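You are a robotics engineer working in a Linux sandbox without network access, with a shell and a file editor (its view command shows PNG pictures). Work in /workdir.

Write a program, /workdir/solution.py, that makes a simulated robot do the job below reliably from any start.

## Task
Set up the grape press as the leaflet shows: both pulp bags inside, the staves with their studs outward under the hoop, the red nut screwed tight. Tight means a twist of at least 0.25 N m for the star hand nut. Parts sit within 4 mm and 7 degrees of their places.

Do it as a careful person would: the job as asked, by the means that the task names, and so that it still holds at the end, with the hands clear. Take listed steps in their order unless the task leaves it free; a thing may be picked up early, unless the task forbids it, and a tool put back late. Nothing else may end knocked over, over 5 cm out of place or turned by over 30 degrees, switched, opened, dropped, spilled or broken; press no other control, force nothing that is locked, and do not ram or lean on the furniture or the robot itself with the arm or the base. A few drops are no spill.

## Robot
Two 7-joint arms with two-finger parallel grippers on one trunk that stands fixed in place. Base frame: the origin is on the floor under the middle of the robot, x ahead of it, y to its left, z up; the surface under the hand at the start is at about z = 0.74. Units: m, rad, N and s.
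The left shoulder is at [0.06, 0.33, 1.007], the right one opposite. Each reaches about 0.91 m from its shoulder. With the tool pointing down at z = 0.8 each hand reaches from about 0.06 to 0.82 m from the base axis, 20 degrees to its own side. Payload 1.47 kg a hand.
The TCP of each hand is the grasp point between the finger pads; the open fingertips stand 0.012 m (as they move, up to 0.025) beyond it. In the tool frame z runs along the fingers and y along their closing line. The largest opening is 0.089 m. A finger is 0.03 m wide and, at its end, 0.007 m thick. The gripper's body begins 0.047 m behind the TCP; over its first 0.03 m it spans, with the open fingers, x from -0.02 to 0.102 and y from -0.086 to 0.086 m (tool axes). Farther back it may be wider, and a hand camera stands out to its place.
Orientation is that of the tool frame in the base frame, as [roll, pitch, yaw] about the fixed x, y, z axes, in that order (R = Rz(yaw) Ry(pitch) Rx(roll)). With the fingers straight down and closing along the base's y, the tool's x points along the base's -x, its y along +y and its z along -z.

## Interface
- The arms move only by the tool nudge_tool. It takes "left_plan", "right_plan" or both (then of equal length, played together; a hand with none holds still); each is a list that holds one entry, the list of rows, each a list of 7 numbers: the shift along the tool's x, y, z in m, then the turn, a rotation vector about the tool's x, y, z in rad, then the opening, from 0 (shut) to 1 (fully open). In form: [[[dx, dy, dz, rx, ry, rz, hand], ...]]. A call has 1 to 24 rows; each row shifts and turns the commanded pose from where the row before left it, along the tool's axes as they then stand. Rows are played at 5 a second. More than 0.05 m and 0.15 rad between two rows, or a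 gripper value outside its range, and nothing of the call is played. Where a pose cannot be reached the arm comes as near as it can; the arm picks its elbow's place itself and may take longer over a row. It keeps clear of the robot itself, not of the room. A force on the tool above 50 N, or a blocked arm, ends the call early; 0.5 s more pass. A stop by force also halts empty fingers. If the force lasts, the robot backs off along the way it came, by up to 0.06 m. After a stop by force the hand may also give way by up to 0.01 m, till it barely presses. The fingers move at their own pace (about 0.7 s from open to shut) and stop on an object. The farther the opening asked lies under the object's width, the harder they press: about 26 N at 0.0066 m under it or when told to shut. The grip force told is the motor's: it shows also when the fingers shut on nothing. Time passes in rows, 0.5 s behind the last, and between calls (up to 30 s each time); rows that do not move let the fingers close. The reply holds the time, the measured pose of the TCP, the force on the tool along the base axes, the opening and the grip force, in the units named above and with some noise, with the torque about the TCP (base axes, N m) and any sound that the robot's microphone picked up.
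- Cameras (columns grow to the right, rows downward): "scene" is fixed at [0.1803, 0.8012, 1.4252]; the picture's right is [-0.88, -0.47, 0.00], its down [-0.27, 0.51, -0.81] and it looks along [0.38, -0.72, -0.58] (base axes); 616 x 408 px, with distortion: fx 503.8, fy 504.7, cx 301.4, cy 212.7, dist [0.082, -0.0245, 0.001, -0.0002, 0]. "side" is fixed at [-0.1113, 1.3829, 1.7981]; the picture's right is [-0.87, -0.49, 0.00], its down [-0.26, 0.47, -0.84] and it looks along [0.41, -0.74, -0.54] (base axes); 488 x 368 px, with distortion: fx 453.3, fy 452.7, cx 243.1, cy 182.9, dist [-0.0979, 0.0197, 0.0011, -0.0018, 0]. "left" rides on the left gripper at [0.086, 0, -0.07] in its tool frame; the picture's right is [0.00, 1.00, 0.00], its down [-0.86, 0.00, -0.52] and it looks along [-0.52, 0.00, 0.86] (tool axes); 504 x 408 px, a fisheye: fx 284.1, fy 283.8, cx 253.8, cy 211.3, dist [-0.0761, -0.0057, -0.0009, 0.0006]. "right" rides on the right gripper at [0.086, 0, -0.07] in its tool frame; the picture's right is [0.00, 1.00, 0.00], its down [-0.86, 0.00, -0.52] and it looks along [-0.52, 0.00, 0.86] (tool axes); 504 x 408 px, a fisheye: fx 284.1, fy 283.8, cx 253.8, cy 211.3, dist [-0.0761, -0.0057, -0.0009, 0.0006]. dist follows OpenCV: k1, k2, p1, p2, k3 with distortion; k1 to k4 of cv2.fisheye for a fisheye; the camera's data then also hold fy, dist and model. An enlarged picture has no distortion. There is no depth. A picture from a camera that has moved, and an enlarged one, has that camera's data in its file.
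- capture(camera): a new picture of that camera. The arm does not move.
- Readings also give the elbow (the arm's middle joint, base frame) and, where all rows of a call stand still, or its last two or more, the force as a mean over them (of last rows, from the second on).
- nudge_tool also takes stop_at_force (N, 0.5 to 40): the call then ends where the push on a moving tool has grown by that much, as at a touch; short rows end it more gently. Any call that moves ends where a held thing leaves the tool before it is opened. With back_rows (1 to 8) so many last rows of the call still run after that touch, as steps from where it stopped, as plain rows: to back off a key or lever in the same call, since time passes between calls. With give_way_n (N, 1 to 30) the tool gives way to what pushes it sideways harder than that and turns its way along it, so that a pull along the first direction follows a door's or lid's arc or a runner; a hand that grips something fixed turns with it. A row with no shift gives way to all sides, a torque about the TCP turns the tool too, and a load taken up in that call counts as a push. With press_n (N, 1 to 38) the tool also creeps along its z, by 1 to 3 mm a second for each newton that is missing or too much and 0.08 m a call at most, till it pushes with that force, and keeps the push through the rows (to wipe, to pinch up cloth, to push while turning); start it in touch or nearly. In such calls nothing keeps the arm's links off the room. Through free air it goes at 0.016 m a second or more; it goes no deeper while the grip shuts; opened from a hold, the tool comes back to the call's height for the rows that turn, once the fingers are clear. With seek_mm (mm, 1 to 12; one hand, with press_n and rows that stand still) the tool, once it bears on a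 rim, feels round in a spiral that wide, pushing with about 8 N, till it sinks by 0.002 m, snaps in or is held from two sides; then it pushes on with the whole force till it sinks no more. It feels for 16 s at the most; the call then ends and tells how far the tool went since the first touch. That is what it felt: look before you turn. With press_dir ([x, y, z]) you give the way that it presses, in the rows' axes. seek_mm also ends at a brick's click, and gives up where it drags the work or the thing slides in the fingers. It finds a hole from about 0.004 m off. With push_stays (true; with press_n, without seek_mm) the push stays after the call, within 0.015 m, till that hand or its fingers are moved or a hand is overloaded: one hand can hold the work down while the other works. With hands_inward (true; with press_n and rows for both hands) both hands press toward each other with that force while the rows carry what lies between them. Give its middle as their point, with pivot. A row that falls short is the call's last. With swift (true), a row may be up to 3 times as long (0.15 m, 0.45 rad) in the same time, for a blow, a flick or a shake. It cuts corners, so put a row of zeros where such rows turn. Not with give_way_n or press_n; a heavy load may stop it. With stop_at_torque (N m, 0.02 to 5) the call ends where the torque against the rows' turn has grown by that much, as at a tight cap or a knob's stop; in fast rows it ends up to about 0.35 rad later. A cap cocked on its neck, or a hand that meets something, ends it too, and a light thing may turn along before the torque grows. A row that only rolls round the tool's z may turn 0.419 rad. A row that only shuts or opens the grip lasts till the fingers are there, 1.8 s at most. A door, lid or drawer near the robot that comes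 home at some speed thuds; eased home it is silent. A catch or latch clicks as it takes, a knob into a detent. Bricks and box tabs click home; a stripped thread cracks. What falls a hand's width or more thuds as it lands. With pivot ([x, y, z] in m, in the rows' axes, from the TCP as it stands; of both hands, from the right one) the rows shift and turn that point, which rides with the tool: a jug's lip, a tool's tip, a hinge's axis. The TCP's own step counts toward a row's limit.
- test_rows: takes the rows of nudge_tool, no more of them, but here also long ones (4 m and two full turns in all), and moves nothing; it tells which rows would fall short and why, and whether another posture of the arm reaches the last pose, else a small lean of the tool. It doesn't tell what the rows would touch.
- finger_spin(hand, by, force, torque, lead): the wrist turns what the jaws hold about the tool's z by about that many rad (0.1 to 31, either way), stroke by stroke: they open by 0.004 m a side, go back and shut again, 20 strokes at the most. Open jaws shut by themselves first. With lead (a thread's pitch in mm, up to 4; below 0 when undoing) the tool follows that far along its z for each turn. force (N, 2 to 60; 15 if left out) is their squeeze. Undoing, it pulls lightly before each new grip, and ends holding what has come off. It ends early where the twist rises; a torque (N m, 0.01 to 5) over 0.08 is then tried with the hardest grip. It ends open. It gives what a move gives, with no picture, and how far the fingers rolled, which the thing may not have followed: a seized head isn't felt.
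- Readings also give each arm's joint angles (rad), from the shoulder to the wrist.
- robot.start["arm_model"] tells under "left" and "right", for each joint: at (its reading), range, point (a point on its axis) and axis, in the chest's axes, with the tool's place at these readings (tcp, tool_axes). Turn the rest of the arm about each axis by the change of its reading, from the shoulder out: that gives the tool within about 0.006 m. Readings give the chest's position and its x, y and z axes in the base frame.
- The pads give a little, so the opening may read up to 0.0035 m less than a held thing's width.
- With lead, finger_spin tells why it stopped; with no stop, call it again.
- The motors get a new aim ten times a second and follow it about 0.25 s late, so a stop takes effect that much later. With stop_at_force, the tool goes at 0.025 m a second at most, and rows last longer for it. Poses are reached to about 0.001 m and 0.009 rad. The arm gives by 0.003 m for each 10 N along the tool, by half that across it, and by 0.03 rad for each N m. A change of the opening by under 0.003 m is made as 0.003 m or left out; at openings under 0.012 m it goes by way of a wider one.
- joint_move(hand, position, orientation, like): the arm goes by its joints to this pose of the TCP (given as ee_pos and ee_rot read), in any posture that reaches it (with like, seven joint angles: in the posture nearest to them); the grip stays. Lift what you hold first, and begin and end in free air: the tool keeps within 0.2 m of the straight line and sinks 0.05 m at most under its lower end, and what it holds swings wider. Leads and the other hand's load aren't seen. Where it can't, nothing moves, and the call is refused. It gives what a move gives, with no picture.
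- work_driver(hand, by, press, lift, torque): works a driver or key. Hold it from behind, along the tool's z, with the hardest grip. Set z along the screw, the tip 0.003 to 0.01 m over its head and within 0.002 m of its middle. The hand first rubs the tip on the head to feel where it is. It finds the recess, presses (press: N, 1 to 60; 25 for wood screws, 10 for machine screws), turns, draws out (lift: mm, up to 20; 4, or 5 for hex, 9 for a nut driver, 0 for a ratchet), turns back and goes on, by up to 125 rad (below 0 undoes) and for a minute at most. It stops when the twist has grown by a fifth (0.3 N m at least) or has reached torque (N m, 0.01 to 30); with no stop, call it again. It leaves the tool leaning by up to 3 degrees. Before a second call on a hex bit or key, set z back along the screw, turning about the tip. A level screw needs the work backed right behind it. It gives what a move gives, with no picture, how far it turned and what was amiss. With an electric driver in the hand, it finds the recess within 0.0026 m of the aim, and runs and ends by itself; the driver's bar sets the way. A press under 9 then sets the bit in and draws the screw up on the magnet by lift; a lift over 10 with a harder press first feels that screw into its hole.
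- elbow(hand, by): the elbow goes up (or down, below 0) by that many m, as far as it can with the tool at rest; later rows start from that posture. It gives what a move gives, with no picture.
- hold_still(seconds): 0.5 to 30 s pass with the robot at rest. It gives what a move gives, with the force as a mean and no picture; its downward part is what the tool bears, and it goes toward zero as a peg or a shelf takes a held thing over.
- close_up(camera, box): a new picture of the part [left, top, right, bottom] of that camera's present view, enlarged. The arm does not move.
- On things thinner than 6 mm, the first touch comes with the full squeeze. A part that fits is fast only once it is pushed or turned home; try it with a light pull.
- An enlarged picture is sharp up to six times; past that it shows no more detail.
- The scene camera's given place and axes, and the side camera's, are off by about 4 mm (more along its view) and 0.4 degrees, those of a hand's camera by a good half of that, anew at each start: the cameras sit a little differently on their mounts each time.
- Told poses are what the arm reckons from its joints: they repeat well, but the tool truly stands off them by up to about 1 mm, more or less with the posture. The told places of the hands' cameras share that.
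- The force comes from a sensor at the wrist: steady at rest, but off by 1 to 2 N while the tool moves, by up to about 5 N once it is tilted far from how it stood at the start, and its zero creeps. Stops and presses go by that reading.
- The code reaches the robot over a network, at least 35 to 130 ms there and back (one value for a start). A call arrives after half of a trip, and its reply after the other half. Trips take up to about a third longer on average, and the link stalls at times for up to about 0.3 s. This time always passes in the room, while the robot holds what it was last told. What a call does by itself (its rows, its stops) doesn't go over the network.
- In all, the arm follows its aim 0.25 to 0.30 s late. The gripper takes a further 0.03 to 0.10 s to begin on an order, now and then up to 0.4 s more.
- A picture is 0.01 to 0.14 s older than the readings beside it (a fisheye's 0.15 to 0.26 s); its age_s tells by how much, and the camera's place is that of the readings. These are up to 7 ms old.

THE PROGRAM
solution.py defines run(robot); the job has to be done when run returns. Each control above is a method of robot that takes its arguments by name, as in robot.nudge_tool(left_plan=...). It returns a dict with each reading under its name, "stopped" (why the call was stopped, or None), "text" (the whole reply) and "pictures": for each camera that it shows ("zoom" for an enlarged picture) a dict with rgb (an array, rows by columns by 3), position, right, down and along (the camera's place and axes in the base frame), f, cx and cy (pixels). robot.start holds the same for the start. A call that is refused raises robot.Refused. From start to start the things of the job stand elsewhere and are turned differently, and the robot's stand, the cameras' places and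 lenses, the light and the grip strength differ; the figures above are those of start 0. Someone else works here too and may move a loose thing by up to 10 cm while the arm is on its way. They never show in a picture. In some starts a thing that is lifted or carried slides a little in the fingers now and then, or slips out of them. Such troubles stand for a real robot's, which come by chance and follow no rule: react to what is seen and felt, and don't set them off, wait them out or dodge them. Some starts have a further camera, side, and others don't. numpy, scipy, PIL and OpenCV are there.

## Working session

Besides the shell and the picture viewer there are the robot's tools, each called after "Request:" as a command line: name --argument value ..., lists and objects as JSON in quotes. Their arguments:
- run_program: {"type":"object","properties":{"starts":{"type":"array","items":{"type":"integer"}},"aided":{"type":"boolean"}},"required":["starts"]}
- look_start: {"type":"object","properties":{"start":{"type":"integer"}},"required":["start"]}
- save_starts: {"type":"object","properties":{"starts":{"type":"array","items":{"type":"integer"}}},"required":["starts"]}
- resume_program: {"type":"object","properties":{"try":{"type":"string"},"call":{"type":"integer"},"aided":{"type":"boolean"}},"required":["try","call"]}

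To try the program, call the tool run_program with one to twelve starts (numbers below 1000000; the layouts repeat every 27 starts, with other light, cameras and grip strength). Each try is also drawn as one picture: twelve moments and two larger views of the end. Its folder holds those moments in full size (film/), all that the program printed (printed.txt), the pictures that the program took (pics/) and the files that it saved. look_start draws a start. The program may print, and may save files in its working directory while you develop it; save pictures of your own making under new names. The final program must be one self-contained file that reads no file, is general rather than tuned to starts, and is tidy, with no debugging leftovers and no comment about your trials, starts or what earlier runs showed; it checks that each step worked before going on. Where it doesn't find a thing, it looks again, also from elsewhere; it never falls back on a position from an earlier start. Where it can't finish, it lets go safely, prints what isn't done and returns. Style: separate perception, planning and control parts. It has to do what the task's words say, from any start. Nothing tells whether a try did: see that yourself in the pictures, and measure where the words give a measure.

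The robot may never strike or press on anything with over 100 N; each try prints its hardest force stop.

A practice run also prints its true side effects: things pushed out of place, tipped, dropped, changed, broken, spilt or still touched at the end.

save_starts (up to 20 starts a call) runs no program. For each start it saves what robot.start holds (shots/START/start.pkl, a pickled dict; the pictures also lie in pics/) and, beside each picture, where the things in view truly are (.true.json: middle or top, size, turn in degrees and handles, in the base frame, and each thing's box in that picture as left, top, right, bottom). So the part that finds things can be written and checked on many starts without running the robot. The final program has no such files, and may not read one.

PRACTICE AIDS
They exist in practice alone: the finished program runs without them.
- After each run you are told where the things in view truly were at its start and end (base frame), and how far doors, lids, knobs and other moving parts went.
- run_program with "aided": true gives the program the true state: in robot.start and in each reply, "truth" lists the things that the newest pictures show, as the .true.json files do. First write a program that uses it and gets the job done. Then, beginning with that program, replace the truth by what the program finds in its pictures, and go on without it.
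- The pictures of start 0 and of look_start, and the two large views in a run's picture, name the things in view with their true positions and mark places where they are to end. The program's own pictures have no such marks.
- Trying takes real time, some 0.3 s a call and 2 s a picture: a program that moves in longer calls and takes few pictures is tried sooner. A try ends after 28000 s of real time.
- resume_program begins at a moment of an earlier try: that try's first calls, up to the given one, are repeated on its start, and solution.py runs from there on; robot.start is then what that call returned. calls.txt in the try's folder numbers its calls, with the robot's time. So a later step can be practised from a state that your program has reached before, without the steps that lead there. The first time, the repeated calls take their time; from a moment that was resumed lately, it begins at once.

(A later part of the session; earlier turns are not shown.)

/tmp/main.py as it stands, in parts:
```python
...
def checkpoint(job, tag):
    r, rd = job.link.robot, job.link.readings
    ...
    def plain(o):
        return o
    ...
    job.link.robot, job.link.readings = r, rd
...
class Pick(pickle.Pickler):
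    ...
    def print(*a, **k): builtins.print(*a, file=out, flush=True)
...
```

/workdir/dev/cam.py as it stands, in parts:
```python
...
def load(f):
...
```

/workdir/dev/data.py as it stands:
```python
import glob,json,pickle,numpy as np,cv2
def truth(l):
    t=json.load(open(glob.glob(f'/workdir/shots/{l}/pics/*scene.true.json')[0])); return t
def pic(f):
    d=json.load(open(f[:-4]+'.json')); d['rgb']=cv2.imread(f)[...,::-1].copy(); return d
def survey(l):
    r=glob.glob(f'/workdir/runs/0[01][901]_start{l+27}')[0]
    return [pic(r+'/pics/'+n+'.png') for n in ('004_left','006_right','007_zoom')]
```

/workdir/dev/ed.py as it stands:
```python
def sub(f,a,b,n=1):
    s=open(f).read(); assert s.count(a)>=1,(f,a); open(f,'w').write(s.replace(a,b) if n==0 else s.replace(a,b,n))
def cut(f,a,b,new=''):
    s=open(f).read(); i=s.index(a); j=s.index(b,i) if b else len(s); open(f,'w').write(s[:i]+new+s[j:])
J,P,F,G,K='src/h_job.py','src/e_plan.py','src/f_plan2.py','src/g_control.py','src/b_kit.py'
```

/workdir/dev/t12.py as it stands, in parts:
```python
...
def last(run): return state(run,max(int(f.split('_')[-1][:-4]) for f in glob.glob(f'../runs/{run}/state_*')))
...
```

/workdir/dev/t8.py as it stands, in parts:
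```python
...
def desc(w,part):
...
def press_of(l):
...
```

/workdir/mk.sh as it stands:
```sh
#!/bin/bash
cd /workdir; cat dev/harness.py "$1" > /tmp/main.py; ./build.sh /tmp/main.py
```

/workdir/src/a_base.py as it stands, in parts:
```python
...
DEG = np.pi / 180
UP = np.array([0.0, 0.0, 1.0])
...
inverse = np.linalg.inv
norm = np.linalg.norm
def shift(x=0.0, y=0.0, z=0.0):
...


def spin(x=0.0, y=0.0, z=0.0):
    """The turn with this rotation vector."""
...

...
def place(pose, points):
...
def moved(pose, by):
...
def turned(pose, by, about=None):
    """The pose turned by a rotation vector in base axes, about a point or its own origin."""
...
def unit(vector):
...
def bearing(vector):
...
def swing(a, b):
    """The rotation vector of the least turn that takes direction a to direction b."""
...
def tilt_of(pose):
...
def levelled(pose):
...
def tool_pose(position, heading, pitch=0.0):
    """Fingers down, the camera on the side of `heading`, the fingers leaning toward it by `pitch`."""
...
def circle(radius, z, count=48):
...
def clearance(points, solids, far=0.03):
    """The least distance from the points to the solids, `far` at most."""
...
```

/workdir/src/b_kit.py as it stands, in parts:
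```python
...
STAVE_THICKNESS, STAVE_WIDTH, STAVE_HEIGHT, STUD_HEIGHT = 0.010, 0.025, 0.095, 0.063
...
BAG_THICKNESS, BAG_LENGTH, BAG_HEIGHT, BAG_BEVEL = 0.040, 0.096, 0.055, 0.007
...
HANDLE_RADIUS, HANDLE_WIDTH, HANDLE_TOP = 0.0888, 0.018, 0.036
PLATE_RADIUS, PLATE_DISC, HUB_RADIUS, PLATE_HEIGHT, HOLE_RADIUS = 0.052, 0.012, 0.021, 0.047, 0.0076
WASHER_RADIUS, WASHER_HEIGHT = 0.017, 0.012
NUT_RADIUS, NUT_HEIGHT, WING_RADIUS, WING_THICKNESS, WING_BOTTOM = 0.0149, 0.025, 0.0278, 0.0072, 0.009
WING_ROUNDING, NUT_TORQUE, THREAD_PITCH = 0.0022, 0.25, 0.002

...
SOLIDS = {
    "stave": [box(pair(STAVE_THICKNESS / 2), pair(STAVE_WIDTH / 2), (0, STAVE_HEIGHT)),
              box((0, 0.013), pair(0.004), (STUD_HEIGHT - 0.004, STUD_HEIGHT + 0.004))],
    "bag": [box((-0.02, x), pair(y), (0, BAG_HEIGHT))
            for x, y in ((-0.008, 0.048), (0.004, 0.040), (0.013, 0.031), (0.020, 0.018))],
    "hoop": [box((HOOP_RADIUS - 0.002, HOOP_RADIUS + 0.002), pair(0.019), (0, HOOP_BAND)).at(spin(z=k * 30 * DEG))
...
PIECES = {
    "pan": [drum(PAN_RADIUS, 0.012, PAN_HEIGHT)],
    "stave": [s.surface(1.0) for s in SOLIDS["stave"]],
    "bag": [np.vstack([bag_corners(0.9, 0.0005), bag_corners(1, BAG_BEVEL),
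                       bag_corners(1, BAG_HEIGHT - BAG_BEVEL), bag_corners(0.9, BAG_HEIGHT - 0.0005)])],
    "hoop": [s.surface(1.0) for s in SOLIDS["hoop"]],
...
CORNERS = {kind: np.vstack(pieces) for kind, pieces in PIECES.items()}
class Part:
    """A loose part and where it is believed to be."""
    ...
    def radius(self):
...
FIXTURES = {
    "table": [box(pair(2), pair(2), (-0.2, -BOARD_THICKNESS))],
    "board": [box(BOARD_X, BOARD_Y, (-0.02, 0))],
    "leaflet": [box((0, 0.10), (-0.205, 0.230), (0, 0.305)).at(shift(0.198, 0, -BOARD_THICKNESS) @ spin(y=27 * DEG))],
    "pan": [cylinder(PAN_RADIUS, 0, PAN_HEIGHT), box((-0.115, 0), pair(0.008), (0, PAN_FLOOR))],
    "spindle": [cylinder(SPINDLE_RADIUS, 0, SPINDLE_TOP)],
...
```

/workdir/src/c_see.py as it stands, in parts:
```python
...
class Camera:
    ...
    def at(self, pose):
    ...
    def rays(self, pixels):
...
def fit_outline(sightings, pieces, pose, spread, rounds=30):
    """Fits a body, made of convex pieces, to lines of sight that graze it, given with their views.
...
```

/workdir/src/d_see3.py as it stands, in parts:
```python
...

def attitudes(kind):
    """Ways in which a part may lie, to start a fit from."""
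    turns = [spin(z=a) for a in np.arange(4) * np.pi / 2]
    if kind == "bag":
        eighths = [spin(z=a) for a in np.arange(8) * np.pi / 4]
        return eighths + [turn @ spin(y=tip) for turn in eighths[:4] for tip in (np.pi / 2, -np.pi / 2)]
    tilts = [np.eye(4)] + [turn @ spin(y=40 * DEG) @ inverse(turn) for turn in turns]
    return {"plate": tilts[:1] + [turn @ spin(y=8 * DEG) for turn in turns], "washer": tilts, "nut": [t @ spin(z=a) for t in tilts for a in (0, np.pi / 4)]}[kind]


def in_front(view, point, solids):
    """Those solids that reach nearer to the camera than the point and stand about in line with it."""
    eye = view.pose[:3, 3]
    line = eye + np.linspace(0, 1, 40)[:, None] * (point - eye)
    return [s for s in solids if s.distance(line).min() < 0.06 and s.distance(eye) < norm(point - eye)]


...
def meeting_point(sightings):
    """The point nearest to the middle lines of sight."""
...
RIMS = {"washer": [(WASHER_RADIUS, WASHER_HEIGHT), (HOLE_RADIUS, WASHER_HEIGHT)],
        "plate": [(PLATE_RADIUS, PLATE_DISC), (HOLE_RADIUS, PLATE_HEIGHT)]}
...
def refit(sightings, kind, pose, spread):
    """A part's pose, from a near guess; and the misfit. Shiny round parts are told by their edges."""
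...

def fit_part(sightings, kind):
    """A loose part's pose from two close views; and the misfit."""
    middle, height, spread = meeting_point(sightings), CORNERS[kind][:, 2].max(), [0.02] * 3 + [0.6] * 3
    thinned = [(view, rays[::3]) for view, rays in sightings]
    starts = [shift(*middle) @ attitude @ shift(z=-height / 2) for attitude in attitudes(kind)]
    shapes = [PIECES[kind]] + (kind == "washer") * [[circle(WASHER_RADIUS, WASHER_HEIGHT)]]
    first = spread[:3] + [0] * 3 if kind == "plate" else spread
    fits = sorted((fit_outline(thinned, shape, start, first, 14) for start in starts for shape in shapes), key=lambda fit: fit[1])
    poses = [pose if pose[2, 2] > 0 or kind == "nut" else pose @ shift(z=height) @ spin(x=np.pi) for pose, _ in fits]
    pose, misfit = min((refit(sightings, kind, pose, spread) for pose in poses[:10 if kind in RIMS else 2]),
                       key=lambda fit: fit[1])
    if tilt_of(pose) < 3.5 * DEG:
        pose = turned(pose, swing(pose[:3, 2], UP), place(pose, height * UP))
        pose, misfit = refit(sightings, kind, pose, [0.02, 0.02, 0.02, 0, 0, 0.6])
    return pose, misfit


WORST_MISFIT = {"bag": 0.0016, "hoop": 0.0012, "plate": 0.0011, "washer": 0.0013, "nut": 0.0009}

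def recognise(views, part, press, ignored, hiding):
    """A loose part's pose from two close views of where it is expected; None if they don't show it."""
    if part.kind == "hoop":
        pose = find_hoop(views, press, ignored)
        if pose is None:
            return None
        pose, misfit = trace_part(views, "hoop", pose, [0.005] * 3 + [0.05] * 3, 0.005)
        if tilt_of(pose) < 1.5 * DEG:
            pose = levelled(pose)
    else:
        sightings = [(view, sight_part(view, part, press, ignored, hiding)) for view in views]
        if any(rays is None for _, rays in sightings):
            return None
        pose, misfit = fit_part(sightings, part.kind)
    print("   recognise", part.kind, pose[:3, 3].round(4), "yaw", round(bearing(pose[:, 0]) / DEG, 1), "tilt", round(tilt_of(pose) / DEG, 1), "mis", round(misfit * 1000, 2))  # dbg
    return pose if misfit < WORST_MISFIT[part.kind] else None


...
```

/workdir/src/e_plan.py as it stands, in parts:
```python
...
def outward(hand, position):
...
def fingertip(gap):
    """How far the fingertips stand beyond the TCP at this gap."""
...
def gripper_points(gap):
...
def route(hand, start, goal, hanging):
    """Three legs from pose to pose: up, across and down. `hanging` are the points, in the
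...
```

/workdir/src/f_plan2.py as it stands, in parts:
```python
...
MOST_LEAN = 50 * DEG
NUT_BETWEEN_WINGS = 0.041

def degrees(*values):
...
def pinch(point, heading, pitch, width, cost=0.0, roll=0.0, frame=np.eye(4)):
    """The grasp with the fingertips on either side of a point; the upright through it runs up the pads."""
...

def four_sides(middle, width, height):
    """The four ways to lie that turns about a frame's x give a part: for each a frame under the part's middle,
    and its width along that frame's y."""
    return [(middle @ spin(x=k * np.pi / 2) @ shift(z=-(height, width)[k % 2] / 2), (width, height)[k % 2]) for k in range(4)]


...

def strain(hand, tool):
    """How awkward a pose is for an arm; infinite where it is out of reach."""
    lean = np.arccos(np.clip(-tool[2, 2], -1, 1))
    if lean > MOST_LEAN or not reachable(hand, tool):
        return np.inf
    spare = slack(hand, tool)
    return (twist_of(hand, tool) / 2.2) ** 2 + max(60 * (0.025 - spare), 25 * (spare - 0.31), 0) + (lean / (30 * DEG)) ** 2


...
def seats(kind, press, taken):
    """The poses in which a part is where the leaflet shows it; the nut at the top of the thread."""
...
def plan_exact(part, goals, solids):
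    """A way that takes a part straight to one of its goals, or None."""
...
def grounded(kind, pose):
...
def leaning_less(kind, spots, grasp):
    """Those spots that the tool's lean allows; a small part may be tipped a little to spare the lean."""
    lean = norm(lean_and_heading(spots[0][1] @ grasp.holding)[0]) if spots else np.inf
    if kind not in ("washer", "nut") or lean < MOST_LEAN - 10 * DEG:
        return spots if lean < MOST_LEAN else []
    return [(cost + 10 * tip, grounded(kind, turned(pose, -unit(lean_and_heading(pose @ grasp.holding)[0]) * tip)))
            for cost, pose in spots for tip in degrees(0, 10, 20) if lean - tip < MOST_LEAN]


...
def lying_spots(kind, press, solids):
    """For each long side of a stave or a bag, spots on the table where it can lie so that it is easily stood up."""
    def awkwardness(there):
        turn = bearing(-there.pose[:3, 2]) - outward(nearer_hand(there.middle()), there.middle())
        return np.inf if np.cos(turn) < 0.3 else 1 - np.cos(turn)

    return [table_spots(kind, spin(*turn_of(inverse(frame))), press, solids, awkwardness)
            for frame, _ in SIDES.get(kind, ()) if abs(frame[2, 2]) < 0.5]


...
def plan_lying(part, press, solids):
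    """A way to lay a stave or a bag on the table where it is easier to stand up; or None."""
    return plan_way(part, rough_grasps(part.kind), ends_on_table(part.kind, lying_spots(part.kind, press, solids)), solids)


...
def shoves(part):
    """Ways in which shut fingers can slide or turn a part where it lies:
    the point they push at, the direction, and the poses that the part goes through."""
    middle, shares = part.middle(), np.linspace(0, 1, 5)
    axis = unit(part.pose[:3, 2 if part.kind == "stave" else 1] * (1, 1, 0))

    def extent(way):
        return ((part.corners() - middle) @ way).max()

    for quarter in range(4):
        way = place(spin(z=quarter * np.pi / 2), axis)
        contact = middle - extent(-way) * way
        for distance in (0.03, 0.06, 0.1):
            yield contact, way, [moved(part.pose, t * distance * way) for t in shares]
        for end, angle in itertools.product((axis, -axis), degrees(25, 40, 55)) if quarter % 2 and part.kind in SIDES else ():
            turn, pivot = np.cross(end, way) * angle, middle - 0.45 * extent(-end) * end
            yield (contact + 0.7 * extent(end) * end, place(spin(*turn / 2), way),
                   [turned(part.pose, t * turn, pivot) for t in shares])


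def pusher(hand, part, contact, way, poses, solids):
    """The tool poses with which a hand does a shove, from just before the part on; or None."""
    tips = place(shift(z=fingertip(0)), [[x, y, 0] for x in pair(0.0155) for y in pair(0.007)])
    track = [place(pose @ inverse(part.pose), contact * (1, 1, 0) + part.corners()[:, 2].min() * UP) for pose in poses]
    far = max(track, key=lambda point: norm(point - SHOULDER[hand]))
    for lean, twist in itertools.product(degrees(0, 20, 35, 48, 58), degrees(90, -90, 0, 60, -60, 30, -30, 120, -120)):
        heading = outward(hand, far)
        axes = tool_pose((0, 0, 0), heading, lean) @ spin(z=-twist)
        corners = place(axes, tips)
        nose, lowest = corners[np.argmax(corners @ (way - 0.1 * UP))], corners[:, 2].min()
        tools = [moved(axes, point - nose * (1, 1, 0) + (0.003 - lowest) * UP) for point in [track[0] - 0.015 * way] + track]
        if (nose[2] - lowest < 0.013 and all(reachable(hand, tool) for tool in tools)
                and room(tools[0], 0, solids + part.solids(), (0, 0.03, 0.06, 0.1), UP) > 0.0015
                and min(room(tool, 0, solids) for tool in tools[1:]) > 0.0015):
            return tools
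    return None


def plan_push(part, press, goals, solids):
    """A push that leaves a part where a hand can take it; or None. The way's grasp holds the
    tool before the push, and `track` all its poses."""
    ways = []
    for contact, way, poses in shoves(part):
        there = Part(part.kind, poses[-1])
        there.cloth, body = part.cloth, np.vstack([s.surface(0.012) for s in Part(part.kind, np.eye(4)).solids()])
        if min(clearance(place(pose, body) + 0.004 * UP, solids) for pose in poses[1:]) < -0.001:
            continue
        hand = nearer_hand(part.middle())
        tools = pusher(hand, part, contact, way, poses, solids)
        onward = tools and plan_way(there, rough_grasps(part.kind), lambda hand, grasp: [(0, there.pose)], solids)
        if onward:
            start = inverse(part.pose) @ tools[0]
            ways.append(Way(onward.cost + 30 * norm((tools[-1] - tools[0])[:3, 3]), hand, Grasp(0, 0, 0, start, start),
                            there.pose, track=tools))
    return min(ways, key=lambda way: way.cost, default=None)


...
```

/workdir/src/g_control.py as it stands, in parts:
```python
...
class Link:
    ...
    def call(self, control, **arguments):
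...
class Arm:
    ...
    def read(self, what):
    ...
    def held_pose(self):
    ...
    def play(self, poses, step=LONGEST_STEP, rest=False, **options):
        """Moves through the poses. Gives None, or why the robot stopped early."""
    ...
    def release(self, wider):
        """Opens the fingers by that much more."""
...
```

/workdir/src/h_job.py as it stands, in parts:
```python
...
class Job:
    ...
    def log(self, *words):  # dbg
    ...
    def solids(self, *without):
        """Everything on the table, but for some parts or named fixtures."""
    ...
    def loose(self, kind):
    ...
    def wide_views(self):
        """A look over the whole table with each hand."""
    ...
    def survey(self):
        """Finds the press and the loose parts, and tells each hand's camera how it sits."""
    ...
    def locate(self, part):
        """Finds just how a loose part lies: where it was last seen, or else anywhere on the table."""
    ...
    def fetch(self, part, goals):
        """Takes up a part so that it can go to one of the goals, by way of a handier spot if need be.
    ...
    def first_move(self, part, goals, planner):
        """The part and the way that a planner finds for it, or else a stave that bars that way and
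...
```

```bash
cd /workdir; for f in runs/*/dbg.txt runs/*/printed.txt; do grep -H "elsewhere" $f | awk '$NF>0.025' | sed 's/runs.//; s/.dbg.txt//' ; done | head -40; grep -h "placed" runs/02[5-9]*/dbg.txt | awk '{print $NF}' | sort | uniq -c; grep -B1 "placed" runs/026_start10[04]/dbg.txt | grep again; grep -h "  pan" runs/026*/dbg.txt | head -12
```

```text
026_start83:[155s #81]   elsewhere bag 0.036
016_start56/printed.txt:[98s #57]   elsewhere bag 0.07
      2 False
     24 True
runs/026_start100/dbg.txt-   again bag [ 0.9 -0.6  0. ] [ 0.   0.  -0.2] mis 0.89
runs/026_start100/dbg.txt-   again bag [-0.6  0.2  0. ] [-0.  -0.  -0.2] mis 1.0
runs/026_start100/dbg.txt-   again hoop [-1.3  2.2 -0. ] [0.  0.  0.1] mis 0.68
runs/026_start100/dbg.txt-   again plate [-0.8  0.3  0. ] [ 0. -0. -0.] mis 1.1
runs/026_start100/dbg.txt-   again washer [-0.2  0.   0. ] [-0.  0.  0.] mis 0.38
runs/026_start100/dbg.txt-   again nut [ 0.  -0.  -1.4] [ 0.   0.  -0.5] mis 0.95
runs/026_start104/dbg.txt-   again bag [ 1.9 -0.1  0. ] [0.  0.  0.6] mis 0.32
runs/026_start104/dbg.txt-   again bag [ 0.1  1.6 -0. ] [ 0.  -0.  -1.6] mis 0.56
runs/026_start104/dbg.txt-   again hoop [-0.   0.8 -0. ] [-0.   0.   0.2] mis 0.7
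runs/026_start104/dbg.txt-   again plate [ 0.3 -0.2  0. ] [-0.  0.  0.] mis 0.45
runs/026_start104/dbg.txt-   again washer [1.  0.1 0. ] [-0.  0. -0.] mis 0.33
runs/026_start104/dbg.txt-   again nut [-0.   0.  -1.8] [-0.  -0.  -1.7] mis 1.1
[478s #267]   pan [-0.2  0.3] 0.87
[509s #289]   pan [-0.1 -0.3] 0.99
[549s #312]   pan [-0.  -0.3] 0.97
[582s #334]   pan [-0.2 -0.4] 1.0
[566s #292]   pan [0.2 0.1] 0.79
[599s #314]   pan [-0.4 -0.2] 0.96
[668s #350]   pan [-0.1 -0.4] 0.98
[760s #398]   pan [-0.3 -0.2] 1.0
```

```bash
cd /workdir && grep -v "spotted\|calib" runs/016_start56/printed.txt | cut -c1-150 | head -30; ls runs/016_start56; python3 - <<'E'
import sys; sys.path.insert(0,'/workdir/dev')
from lib import *
print([(t['centre'],t['yaw']) for t in truth(2)['things'] if 'bag' in t['name']])
# jumps of things that no hand was near, in all aided runs
for f in sorted(glob.glob('/workdir/runs/*/log.pkl')):
    L=pickle.load(open(f,'rb')); last={}
    for n,name,k,o in L:
        T=o.get('truth')
        if not T: continue
        T=T if isinstance(T,list) else T['things']
        for t in T:
            if 'pan' in t['name'] or 'hoop' in t['name']:
                c=np.array(t['centre']); p=last.get(t['name'])
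                if p is not None and norm((c-p)[:2])>.004 and abs(c[2]-p[2])<.003 and c[2]<.84: print(f.split('/')[-2],n,t['name'],p,c)
                last[t['name']]=c
E
```

```text
   elbow reset [ 0.866  0.674 -0.632  1.232  0.23   1.271  1.122]
== checkpoint survey call 26 t 43.5
   elbow reset [ 1.023  0.923 -0.801  0.906  0.471  1.33   1.07 ]
   recognise bag [0.77   0.2494 0.7522] yaw 34.3 tilt 0.0 mis 0.26
[53s #33] way bag staging left cost 1.6 lean [10, 10]
   again bag [-0.  -0.1  0.4] [-0.1 -0.3 -0.2] mis 0.21
   grip bag 0.0396 28.1 [-0.8  0.   0.1]
[73s #41] put down [ 0.0004 -0.0002  0.0014] [ 0.   0.2 -0.6]
   elbow reset [ 1.162 -0.182 -0.696  2.449  0.543  0.511 -0.576]
   recognise bag [ 0.4684 -0.0096  0.7401] yaw 90.2 tilt 0.0 mis 0.3
[88s #51] way bag exact right cost 1.0 lean [10, 10]
   elbow reset [-0.089 -0.248  0.949  2.466 -0.389  0.469  0.463]
   again bag [ 13.3 -32.   43.5] [ -0.  -12.2  -0.4] mis 2.21
[98s #57]   elsewhere bag 0.07
   recognise bag [0.4268 0.0574 0.7389] yaw 87.4 tilt 0.0 mis 0.31
[101s #60] way bag exact right cost 1.1 lean [10, 10]
   elbow reset [ 0.244 -0.166  0.623  2.445 -0.579  0.525  0.606]
   again bag [-0.6 -0.2 -0.2] [-0.2  0.1  0.3] mis 0.24
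   grip bag 0.038 28.1 [0.2 0.2 0.1]
   again bag [ 0.8  0.7 -0.5] [ 0.8 -0.5  0.5] mis 0.26
[124s #72]   lowered [ 0.  -0.1 -1.5] [-0.1 -0.3  1.3] [-0.01  0.05 -0.01]
== checkpoint bag call 80 t 136.8
   recognise bag [ 0.8043 -0.0124  0.7518] yaw 8.7 tilt 0.0 mis 0.29
[147s #86] way bag staging left cost 7.4 lean [32, 30]
   again bag [-0.7 -0.5  0.2] [-0.  -0.1  0.5] mis 0.21
   grip bag 0.0449 27.9 [ 0.7  0.  -0.3]
[166s #93] put down [0.0005 0.0004 0.0034] [ 0.4 -0.1 -0.5]
   recognise bag [ 0.4649 -0.0089  0.7392] yaw -1.9 tilt 0.0 mis 0.28
[179s #101] way bag exact right cost 1.1 lean [10, 10]
   elbow reset [-0.147 -0.279  1.009  2.464 -0.311  0.466  0.401]
calls.txt
film
film.png
log.pkl
pics
printed.txt
solution.py
state_122.pkl
state_26.pkl
state_80.pkl
[([0.77, 0.25, 0.779], -56.0), ([0.803, -0.012, 0.779], -81.0)]
```

```bash
cd /workdir && python3 - <<'E'
import sys; sys.path.insert(0,'/workdir/dev')
from lib import *
for f in sorted(glob.glob('/workdir/runs/*/log.pkl')):
    L=pickle.load(open(f,'rb'))
    for i,(n,name,k,o) in enumerate(L):
        s=o.get('stopped') or ''
        if 'left the tool' in s:
            h='left' if 'left_plan' in k else 'right'
            j=i
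            while j>0 and not (L[j][3].get(h+'_grip_force',0)>15 and L[j-1][3].get(h+'_grip_force',99)<15 or L[j][3].get(h+'_grip_force',0)>15 and L[j-1][1]=='nudge_tool' and L[j-1][2].get('stop_at_force')==5): j-=1
            print(f.split('/')[-2],n,s[:22],'held w',L[j][3][h+'_finger_gap'],'moved',((np.array(o[h+'_ee_pos'])-L[j][3][h+'_ee_pos'])*1000).round(),'dt',round(o['time_s']-L[j][3]['time_s'],1),'gap',o[h+'_finger_gap'])
E
```

```text
019_start70 353 stopped in row 6 (left held w 0.0101 moved [0. 0. 0.] dt 0.0 gap 0.0101
025_start89 54 stopped in row 4 (left held w 0.038 moved [  1.   0. 173.] dt 2.1 gap 0.0
026_start83 77 stopped in row 8 (left held w 0.0452 moved [-31.  -0. 182.] dt 3.3 gap 0.0
026_start83 286 stopped in row 10 (lef held w 0.01 moved [ -48. -158.  180.] dt 3.7 gap 0.0
026_start89 206 stopped in row 1 (righ held w 0.0099 moved [ 1. -0. 22.] dt 1.0 gap 0.0
026_start93 102 stopped in row 6 (left held w 0.01 moved [  5.  -6. 181.] dt 2.7 gap 0.0
029_start32 83 stopped in row 3 (left held w 0.0568 moved [ 11.  18. -98.] dt 11.6 gap 0.0563
```

```bash
cd /workdir && python3 - <<'E'
exec(open('dev/ed.py').read())
S3='src/d_see3.py'
cut(F,'def four_sides(','def strain(','''def four_sides(middle, width, height, lows):
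    """The four ways to lie that turns about a frame's x give a part: for each a frame under the part's middle,
    its width along that frame's y, and how low the fingertips may go."""
    sizes = (width, height)
    return [(middle @ spin(x=k * np.pi / 2) @ shift(z=-sizes[1 - k % 2] / 2), sizes[k % 2], lows[k % 2]) for k in range(4)]


SIDES = {
    "stave": four_sides(shift(z=STAVE_HEIGHT / 2) @ spin(y=-np.pi / 2), STAVE_WIDTH, STAVE_THICKNESS,
                        [(0.002, 0.0045), (0.006, 0.013, 0.018)]),
    "bag": four_sides(shift(z=BAG_HEIGHT / 2) @ spin(z=np.pi / 2), BAG_THICKNESS, BAG_HEIGHT, [(0.019, 0.029), (0.008, 0.017)]),
    "nut": four_sides(shift(z=WING_MIDDLE) @ spin(z=np.pi / 4) @ spin(y=-np.pi / 2), NUT_ACROSS, NUT_ACROSS, 2 * [(0.013, 0.022)])
    + [(shift(z=NUT_HEIGHT) @ spin(z=a) @ spin(x=np.pi), NUT_BETWEEN_WINGS, (0.002, 0.005)) for a in degrees(45, 135)],
}


def side_grasps(kind, alongs, pitches, rolls):
    """Grasps across a part that lies on any of its sides."""
    return [pinch((along, 0, low + 0.0075 * abs(np.sin(pitch))), heading, pitch, width, depth + abs(along) / 0.03, roll, frame)
            for frame, width, lows in SIDES[kind] for depth, low in enumerate(lows)
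            for along, heading, pitch, roll in itertools.product(alongs, (0, np.pi), pitches, rolls)]


@functools.cache
def rough_grasps(kind):
    """Grasps that will do to bring a part to a better spot; it may rock into line with the pads."""
    around, pitches = np.arange(24) * 15 * DEG, np.arange(-70, 71, 10) * DEG
    rolls = degrees(0, 6, -6, 12, -12, 18, -18, 24, -24, 30, -30)
    if kind == "stave":
        return side_grasps(kind, (0, 0.015, -0.015, 0.03, -0.03, 0.04, -0.04), np.arange(-105, 106, 7.5) * DEG, degrees(0, 20, -20))
    if kind == "bag":
        grasps = side_grasps(kind, (0, 0.015, -0.015, 0.025, -0.025, 0.033, -0.033), pitches[2:-2], rolls)
        return [g for g in grasps if clearance(place(g.holding, [[0, 0, fingertip(g.width) - 0.011]]), SOLIDS[kind]) < 0]
    if kind == "hoop":
        return [pinch((0, side * HANDLE_RADIUS, 0.020), heading, pitch, HANDLE_WIDTH)
                for side, heading, pitch in itertools.product((1, -1), (0, np.pi), pitches[3:-3])]
    sides, lows, rolls = {
        "plate": ([(h, 2 * HUB_RADIUS, 0) for h in around], (0.024,), rolls[:1]),
        "washer": ([(h, 2 * WASHER_RADIUS, 0) for h in around], (0.003, 0.005), rolls[:3]),
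        "nut": ([(h, NUT_BETWEEN_WINGS, 0) for h in degrees(45, 135, 225, 315)]
                + [(h, 2 * WING_RADIUS, 1) for h in degrees(0, 90, 180, 270)], (0.008, 0.013), rolls[:7]),
    }[kind]
    grasps = [pinch((0, 0, low + 0.004 * abs(np.sin(pitch))), heading, pitch, width, cost + depth, roll)
              for (heading, width, cost), (depth, low), pitch, roll in itertools.product(sides, enumerate(lows), pitches, rolls)]
    return grasps + (side_grasps(kind, (0,), np.arange(-45, 46, 7.5) * DEG, rolls[:5]) if kind == "nut" else [])


''')
sub(F,'NUT_BETWEEN_WINGS = 0.041','NUT_BETWEEN_WINGS, NUT_ACROSS = 0.041, 0.044')
sub(F,'for frame, _ in SIDES.get(kind, ())','for frame, _, _ in SIDES.get(kind, ())')
sub(F,'For each long side of a stave or a bag, spots','For each side of a part, spots')
sub(F,'A way to lay a stave or a bag on the table','A way to lay a part on its side on the table,')
sub(F,'if quarter % 2 and part.kind in SIDES else','if quarter % 2 and part.radius() > 0.045 else')
sub(F,'''    for lean, twist in itertools.product(degrees(0, 20, 35, 48, 58), degrees(90, -90, 0, 60, -60, 30, -30, 120, -120)):
        heading = outward(hand, far)
        axes = tool_pose((0, 0, 0), heading, lean) @ spin(z=-twist)
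''','''    for lift, lean, twist in itertools.product((0.003, 0.006), degrees(0, 20, 35, 48, 58), degrees(90, -90, 0, 60, -60, 30, -30)):
        axes = tool_pose((0, 0, 0), outward(hand, far), lean) @ spin(z=-twist)
''')
sub(F,'(0.003 - lowest)','(lift - lowest)')
sub(F,'+ 0.004 * UP, solids) for pose in poses[1:]) < -0.001','+ 0.005 * UP, solids) for pose in poses[1:]) < -0.001')
sub(F,'''    axis = unit(part.pose[:3, 2 if part.kind == "stave" else 1] * (1, 1, 0))
''','''    axis = spin(z=bearing(part.pose[:3, 2 if part.kind == "stave" else 1]))[:3, 0]
''')
sub(K,'WING_ROUNDING, NUT_TORQUE, THREAD_PITCH = 0.0022, 0.25, 0.002','WING_MIDDLE, WING_ROUNDING, NUT_TORQUE, THREAD_PITCH = 0.0168, 0.0022, 0.25, 0.002')
cut(S3,'def attitudes(','def in_front(','''def attitudes(kind):
    """Ways in which a part may lie, to start a fit from."""
    turns, eighths = ([spin(z=a) for a in np.arange(count) * 2 * np.pi / count] for count in (4, 8))
    if kind == "bag":
        return eighths + [turn @ spin(y=tip) for turn in eighths[:4] for tip in (np.pi / 2, -np.pi / 2)]
    if kind == "plate":
        return [np.eye(4)] + [turn @ spin(y=8 * DEG) for turn in turns]
    tilts = [np.eye(4)] + [turn @ spin(y=40 * DEG) @ inverse(turn) for turn in turns]
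    on_edge = [turn @ spin(y=np.pi / 2) @ spin(z=np.pi / 4) for turn in eighths[:4]]
    return on_edge + (tilts if kind == "washer" else [tilt @ turn for tilt in tilts for turn in eighths[:2]])


''')
cut(S3,'def fit_part(','WORST_MISFIT =','''def right_way_up(sightings, nut, spread, supports):
    """A nut looks much the same upside down; of the two poses, the one that fits and rests on something."""
    twins = [refit(sightings, "nut", nut @ shift(z=WING_MIDDLE) @ spin(x=a) @ shift(z=-WING_MIDDLE), spread) for a in (0, np.pi)]
    print("   twins", [(round(tilt_of(p) / DEG), round(m * 1000, 2), round(1000 * clearance(place(p, CORNERS["nut"]), supports), 1)) for p, m in twins])  # dbg
    return min(twins, key=lambda fit: fit[1] + 0.06 * abs(clearance(place(fit[0], CORNERS["nut"]), supports)))


def fit_part(sightings, kind, supports):
    """A loose part's pose from two close views; and the misfit."""
    middle, height, spread = meeting_point(sightings), CORNERS[kind][:, 2].max(), [0.02] * 3 + [0.6] * 3
    thinned = [(view, rays[::3]) for view, rays in sightings]
    starts = [shift(*middle) @ attitude @ shift(z=-height / 2) for attitude in attitudes(kind)]
    shapes = [PIECES[kind]] + (kind == "washer") * [[circle(WASHER_RADIUS, WASHER_HEIGHT)]]
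    first = spread[:3] + [0] * 3 if kind == "plate" else spread
    fits = sorted((fit_outline(thinned, shape, start, first, 14) for start in starts for shape in shapes), key=lambda fit: fit[1])
    poses = [pose if pose[2, 2] > 0 or kind == "nut" else pose @ shift(z=height) @ spin(x=np.pi) for pose, _ in fits]
    pose, misfit = min((refit(sightings, kind, pose, spread) for pose in poses[:10 if kind in RIMS else 2]),
                       key=lambda fit: fit[1])
    if kind == "nut":
        pose, misfit = right_way_up(sightings, pose, spread, supports)
    if tilt_of(pose) < 3.5 * DEG:
        pose = turned(pose, swing(pose[:3, 2], UP), place(pose, height * UP))
        pose, misfit = refit(sightings, kind, pose, [0.02, 0.02, 0.02, 0, 0, 0.6])
    return pose, misfit


''')
sub(S3,'fit_part(sightings, part.kind)','fit_part(sightings, part.kind, hiding + [s.at(press) for s in FIXTURES["table"] + FIXTURES["board"]])')
E
cat > dev/m_i.py <<'E'
MOST_TAKES = 6
def drop(job, kind, f):
    part, = job.loose(kind)
    arm, seat = job.fetch(part, seats(kind, job.press, []))
    hanging = np.vstack([gripper_points(arm.gap), place(inverse(arm.grasp), CORNERS[kind])])
    up, across, down = route(arm.name, arm.aim, moved(seat, 0.05 * UP) @ arm.grasp, hanging)
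    arm.play(up + across[:int(f * len(across))])
    job.log("DROP", kind, f, arm.held_pose()[:3, 3].round(3))
    arm.release(0.02); job.link.call("hold_still", seconds=1.5); job.link.call("capture", camera="scene")
def main(robot):
    job = Job(robot); job.survey()
    rng = np.random.default_rng(int(job.press[1, 3] * 1e4) % 1000)
    for kind in ("nut", "washer", "plate", "hoop"):
        for k in range(4):
            try:
                if k < 3: drop(job, kind, rng.uniform(0, 0.6))
                checkpoint(job, 'dropped ' + kind)
                if k == 2: job.locate(job.loose(kind)[0]); break
            except Setback as e: job.log("SETBACK", e)
            except Trouble as e:
                job.log("TROUBLE", e); checkpoint(job, 'trouble'); job.wide_views(); break
E
./mk.sh dev/m_i.py; cat dev/t6.py | head -30; cd dev; cat > /tmp/a.py <<'E'
import sys; sys.path.insert(0,'/workdir/dev')
from lib import *
import t8
press=t8.press_of(2); job=object.__new__(Job); job.press=press; G=seats('nut',press,[])
for att in (spin(x=np.pi), spin(z=1)@spin(x=np.pi), spin(z=2)@spin(y=np.pi/2)@spin(z=np.pi/4), spin(z=5)@spin(y=np.pi/2)@spin(z=np.pi/4)):
    b=Part('nut',moved(grounded('nut',press@shift(.0,-.24)@att),.012*UP)); job.parts=[b]; r=[]; t0=time.time()
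    for k in range(5):
        w=plan_exact(b,G,job.solids(b))
        if w: r.append('E'); break
        w=job.first_move(b,G,plan_staging)
        if not w: r.append('NONE'); break
        p,w=w; r.append(t8.desc(w,p)+f' tilt{tilt_of(w.goal)/DEG:.0f}'); p.pose=w.goal if tilt_of(w.goal)>.5 else levelled(w.goal)
    print(round(time.time()-t0),' | '.join(r))
E
python3 /tmp/a.py
```

```text
from lib import *
import sys
def data(st):
    run=f'015_start{st}'; L=logs(run); n=max(int(f.split('_')[-1][:-4]) for f in glob.glob(f'../runs/{run}/state_*')); J=state(run,n)
    return J,[(k,p,[viewof(run,i,J,L) for i in ns]) for k,p,ns in J.found]
def over(v,pose,kind,rays=None):
    im=cv2.resize(np.ascontiguousarray((v.rgb[...,::-1]*1.2).clip(0,255).astype(np.uint8)),None,fx=1,fy=1)
    for pc in PIECES[kind]:
        cv2.polylines(im,[cv2.convexHull((v.project(place(pose,pc))*16).astype(np.int32))],True,(0,255,0),1,cv2.LINE_AA,4)
    if rays is not None: dots(v,v.pose[:3,3]+rays,(255,0,255),im)
    return im
if __name__=='__main__':
  kinds=sys.argv[1].split(','); ims=[]
  for st in (54,55,59,62,67,69,70,77):
    J,D=data(st); ign=[s.at(J.press) for s in FIXTURES['leaflet']+FIXTURES['pan'][:1]]
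    T=[t for t in truth(st%27)['things'] if 'bag' in t['name']]
    for k,p,V in D:
        if k not in kinds: continue
        part=Part(k,shift(*p[:2],MAT_Z)); t=time.time()
        S=[(v,sight_part(v,part,ign)) for v in V]
        if any(r is None for _,r in S): print(st,k,'none'); continue
        pose,m=fit_part(S,k); part.pose=pose
        tr=min(T,key=lambda t:norm(t['centre']-part.middle()))
        print(st,k,part.middle().round(4),'yaw',round(bearing(pose[:,0])/DEG,1),'tilt',round(tilt_of(pose)/DEG,1),'low',round(part.corners()[:,2].min(),4),'mis',round(m*1000,2),'t',round(time.time()-t,1),(((part.middle()-tr['centre'])*1000).round(1),tr['yaw'],tr['tilt']) if k=='bag' else '')
        ims+=[over(v,pose,k,r) for v,r in S]
  print(ims[0].shape); sheet(ims,8,size=250 if len(ims)>16 else 400) if len(ims)>16 else sheet(ims,4,size=400)
3 right c7.8 w0.041 lean23 roll0 sl0.052->lean48 sl0.253 tw49 tilt110 | right c9.4 w0.044 lean43 roll6 sl0.032->lean48 sl0.309 tw39 tilt20 | E
3 right c7.7 w0.041 lean23 roll0 sl0.028->lean48 sl0.253 tw49 tilt110 | right c9.4 w0.044 lean43 roll6 sl0.032->lean48 sl0.309 tw39 tilt20 | E
2 right c7.8 w0.044 lean30 roll0 sl0.169->lean40 sl0.040 tw37 tilt20 | E
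1 right c7.7 w0.044 lean23 roll0 sl0.090->lean48 sl0.309 tw39 tilt20 | E
```

```bash
cd /workdir && python3 - <<'E'
exec(open('dev/ed.py').read())
sub(F,'for cost, pose in spots for tip in degrees(0, 10, 20) if lean - tip < MOST_LEAN]','for cost, pose in spots for tip in degrees(0, 10, 20) if lean - tip < MOST_LEAN and tip < (25 - 10 * tilt_of(pose)) * DEG]')
sub(F,'tip < (25 - 10 * tilt_of(pose)) * DEG]','(tip < 15 * DEG or pose[2, 2] > 0.5)]')
E
./mk.sh dev/m_i.py
```

```text
(no output)
```

Request:
run_program --starts '[100,104,70]' --aided true

```text
start 100: the program ran to its end; ended at 363 s after 219 calls; force stops 0; side effects: must disc was dropped, not set down; must nut was dropped, not set down; must collar was dropped, not set down; picture: runs/032_start100/film.png
truly, at the start (base frame, m): grape press pan middle [0.595, -0.02, 0.831], turned -90.0 degrees; grape pulp bag middle [0.738, 0.371, 0.779], turned 5.0 degrees; grape pulp bag middle [0.732, 0.145, 0.779], turned -90.0 degrees; press stave middle [0.526, 0.3, 0.799], turned -90.0 degrees; press stave middle [0.526, 0.245, 0.799], turned -90.0 degrees; press stave middle [0.526, 0.19, 0.799], turned -90.0 degrees; press stave middle [0.526, 0.135, 0.799], turned -90.0 degrees; press stave middle [0.581, 0.3, 0.799], turned -90.0 degrees; press stave middle [0.581, 0.245, 0.799], turned -90.0 degrees; press stave middle [0.581, 0.19, 0.799], turned -90.0 degrees; press stave middle [0.581, 0.135, 0.799], turned -90.0 degrees; press stave middle [0.636, 0.3, 0.799], turned -90.0 degrees; press stave middle [0.636, 0.245, 0.799], turned -90.0 degrees; press stave middle [0.636, 0.19, 0.799], turned -90.0 degrees; press stave middle [0.636, 0.135, 0.799], turned -90.0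 degrees; press hoop middle [0.57, -0.26, 0.778], turned -90.0 degrees
truly, at the end (base frame, m): grape press pan middle [0.595, -0.02, 0.831], turned -90.0 degrees; grape pulp bag middle [0.738, 0.371, 0.779], turned 5.0 degrees; grape pulp bag middle [0.732, 0.145, 0.779], turned -90.0 degrees; press stave middle [0.526, 0.3, 0.799], turned -90.0 degrees; press stave middle [0.526, 0.245, 0.799], turned -90.0 degrees; press stave middle [0.526, 0.19, 0.799], turned -90.0 degrees; press stave middle [0.526, 0.135, 0.799], turned -90.0 degrees; press stave middle [0.581, 0.3, 0.799], turned -90.0 degrees; press stave middle [0.581, 0.245, 0.799], turned -90.0 degrees; press stave middle [0.581, 0.19, 0.799], turned -90.0 degrees; press stave middle [0.581, 0.135, 0.799], turned -90.0 degrees; press stave middle [0.636, 0.3, 0.799], turned -90.0 degrees; press stave middle [0.636, 0.245, 0.799], turned -90.0 degrees; press stave middle [0.636, 0.19, 0.799], turned -90.0 degrees; press stave middle [0.636, 0.135, 0.799], turned -90.0 degrees; press hoop middle [0.57, -0.26, 0.778], turned -90.0 degrees
solution.py:2081: RuntimeWarning: invalid value encountered in arccos
  self.log("take", part.kind, way.hand, "cost", round(way.cost, 1), "w", grasp.width, round(grasp.gap, 3), "roll", round(roll_of(grasp) / DEG), "lean", [round(np.arccos(-t[2, 2]) / DEG) for t in (tool, way.goal @ grasp.holding)], "to", way.goal[:3, 3].round(3), round(tilt_of(way.goal) / DEG))  # dbg
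ValueError: cannot convert float NaN to integer

start 104: the program ran to its end; ended at 417 s after 241 calls; force stops 0; side effects: must disc was dropped, not set down; must hoop was dropped, not set down; must collar was dropped, not set down; must nut was dropped, not set down; picture: runs/032_start104/film.png
truly, at the start (base frame, m): grape press pan middle [0.641, -0.013, 0.831], turned -90.0 degrees; grape pulp bag middle [0.856, 0.325, 0.776], turned 29.0 degrees; grape pulp bag middle [0.754, 0.173, 0.779], turned -122.0 degrees; press stave middle [0.572, 0.307, 0.799], turned -90.0 degrees; press stave middle [0.572, 0.252, 0.799], turned -90.0 degrees; press stave middle [0.572, 0.197, 0.799], turned -90.0 degrees; press stave middle [0.572, 0.142, 0.799], turned -90.0 degrees; press stave middle [0.627, 0.307, 0.799], turned -90.0 degrees; press stave middle [0.627, 0.252, 0.799], turned -90.0 degrees; press stave middle [0.627, 0.197, 0.799], turned -90.0 degrees; press stave middle [0.627, 0.142, 0.799], turned -90.0 degrees; press stave middle [0.682, 0.307, 0.799], turned -90.0 degrees; press stave middle [0.682, 0.252, 0.799], turned -90.0 degrees; press stave middle [0.682, 0.197, 0.799], turned -90.0 degrees; press stave middle [0.682, 0.142, 0.799], turned -90.0 degrees; press hoop middle [0.616, -0.253, 0.778], turned -90.0 degrees
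truly, at the end (base frame, m): grape press pan middle [0.641, -0.013, 0.831], turned -90.0 degrees; grape pulp bag middle [0.856, 0.325, 0.776], turned 29.0 degrees; grape pulp bag middle [0.754, 0.173, 0.779], turned -122.0 degrees; press stave middle [0.572, 0.307, 0.799], turned -90.0 degrees; press stave middle [0.572, 0.252, 0.799], turned -90.0 degrees; press stave middle [0.572, 0.197, 0.799], turned -90.0 degrees; press stave middle [0.572, 0.142, 0.799], turned -90.0 degrees; press stave middle [0.627, 0.307, 0.799], turned -90.0 degrees; press stave middle [0.627, 0.252, 0.799], turned -90.0 degrees; press stave middle [0.627, 0.197, 0.799], turned -90.0 degrees; press stave middle [0.627, 0.142, 0.799], turned -90.0 degrees; press stave middle [0.682, 0.307, 0.799], turned -90.0 degrees; press stave middle [0.682, 0.252, 0.799], turned -90.0 degrees; press stave middle [0.682, 0.197, 0.799], turned -90.0 degrees; press stave middle [0.682, 0.142, 0.799], turned -90.0 degrees; press hoop middle [0.634, -0.153, 0.802], turned -90.0 degrees
[410s #234] TROUBLE the hoop is not to be found
== checkpoint trouble call 234 t 410.4

start 70: the program ran to its end; ended at 503 s after 297 calls; force stops 0; side effects: must collar was dropped, not set down; must hoop was dropped, not set down; must nut was dropped, not set down; must disc was dropped, not set down; picture: runs/032_start70/film.png
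truly, at the start (base frame, m): grape press pan middle [0.645, 0.13, 0.831], turned -90.0 degrees; grape pulp bag middle [0.819, 0.51, 0.779], turned -111.0 degrees; grape pulp bag middle [0.765, 0.296, 0.779], turned 169.0 degrees; press stave middle [0.576, 0.45, 0.799], turned -90.0 degrees; press stave middle [0.576, 0.395, 0.799], turned -90.0 degrees; press stave middle [0.576, 0.34, 0.799], turned -90.0 degrees; press stave middle [0.576, 0.285, 0.799], turned -90.0 degrees; press stave middle [0.631, 0.45, 0.799], turned -90.0 degrees; press stave middle [0.631, 0.395, 0.799], turned -90.0 degrees; press stave middle [0.631, 0.34, 0.799], turned -90.0 degrees; press stave middle [0.631, 0.285, 0.799], turned -90.0 degrees; press stave middle [0.686, 0.45, 0.799], turned -90.0 degrees; press stave middle [0.686, 0.395, 0.799], turned -90.0 degrees; press stave middle [0.686, 0.34, 0.799], turned -90.0 degrees; press stave middle [0.686, 0.285, 0.799], turned -90.0 degrees; press hoop middle [0.62, -0.11, 0.778], turned -90.0 degrees
truly, at the end (base frame, m): grape press pan middle [0.645, 0.13, 0.831], turned -90.0 degrees; grape pulp bag middle [0.819, 0.51, 0.779], turned -111.0 degrees; grape pulp bag middle [0.765, 0.296, 0.779], turned 169.0 degrees; press stave middle [0.576, 0.45, 0.799], turned -90.0 degrees; press stave middle [0.576, 0.395, 0.799], turned -90.0 degrees; press stave middle [0.576, 0.34, 0.799], turned -90.0 degrees; press stave middle [0.576, 0.285, 0.799], turned -90.0 degrees; press stave middle [0.631, 0.45, 0.799], turned -90.0 degrees; press stave middle [0.631, 0.395, 0.799], turned -90.0 degrees; press stave middle [0.631, 0.34, 0.799], turned -90.0 degrees; press stave middle [0.631, 0.285, 0.799], turned -90.0 degrees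; press stave middle [0.686, 0.45, 0.799], turned -90.0 degrees; press stave middle [0.686, 0.395, 0.799], turned -90.0 degrees; press stave middle [0.686, 0.34, 0.799], turned -90.0 degrees; press stave middle [0.686, 0.285, 0.799], turned -90.0 degrees; press hoop middle [0.635, -0.026, 0.796], turned -92.0 degrees
   recognise hoop [ 0.6366 -0.0206  0.7789] yaw -3.0 tilt 17.1 mis 0.87
   TRUTH err [-0.3  0.5  0.1] tilt 18 yaw -92.0
```

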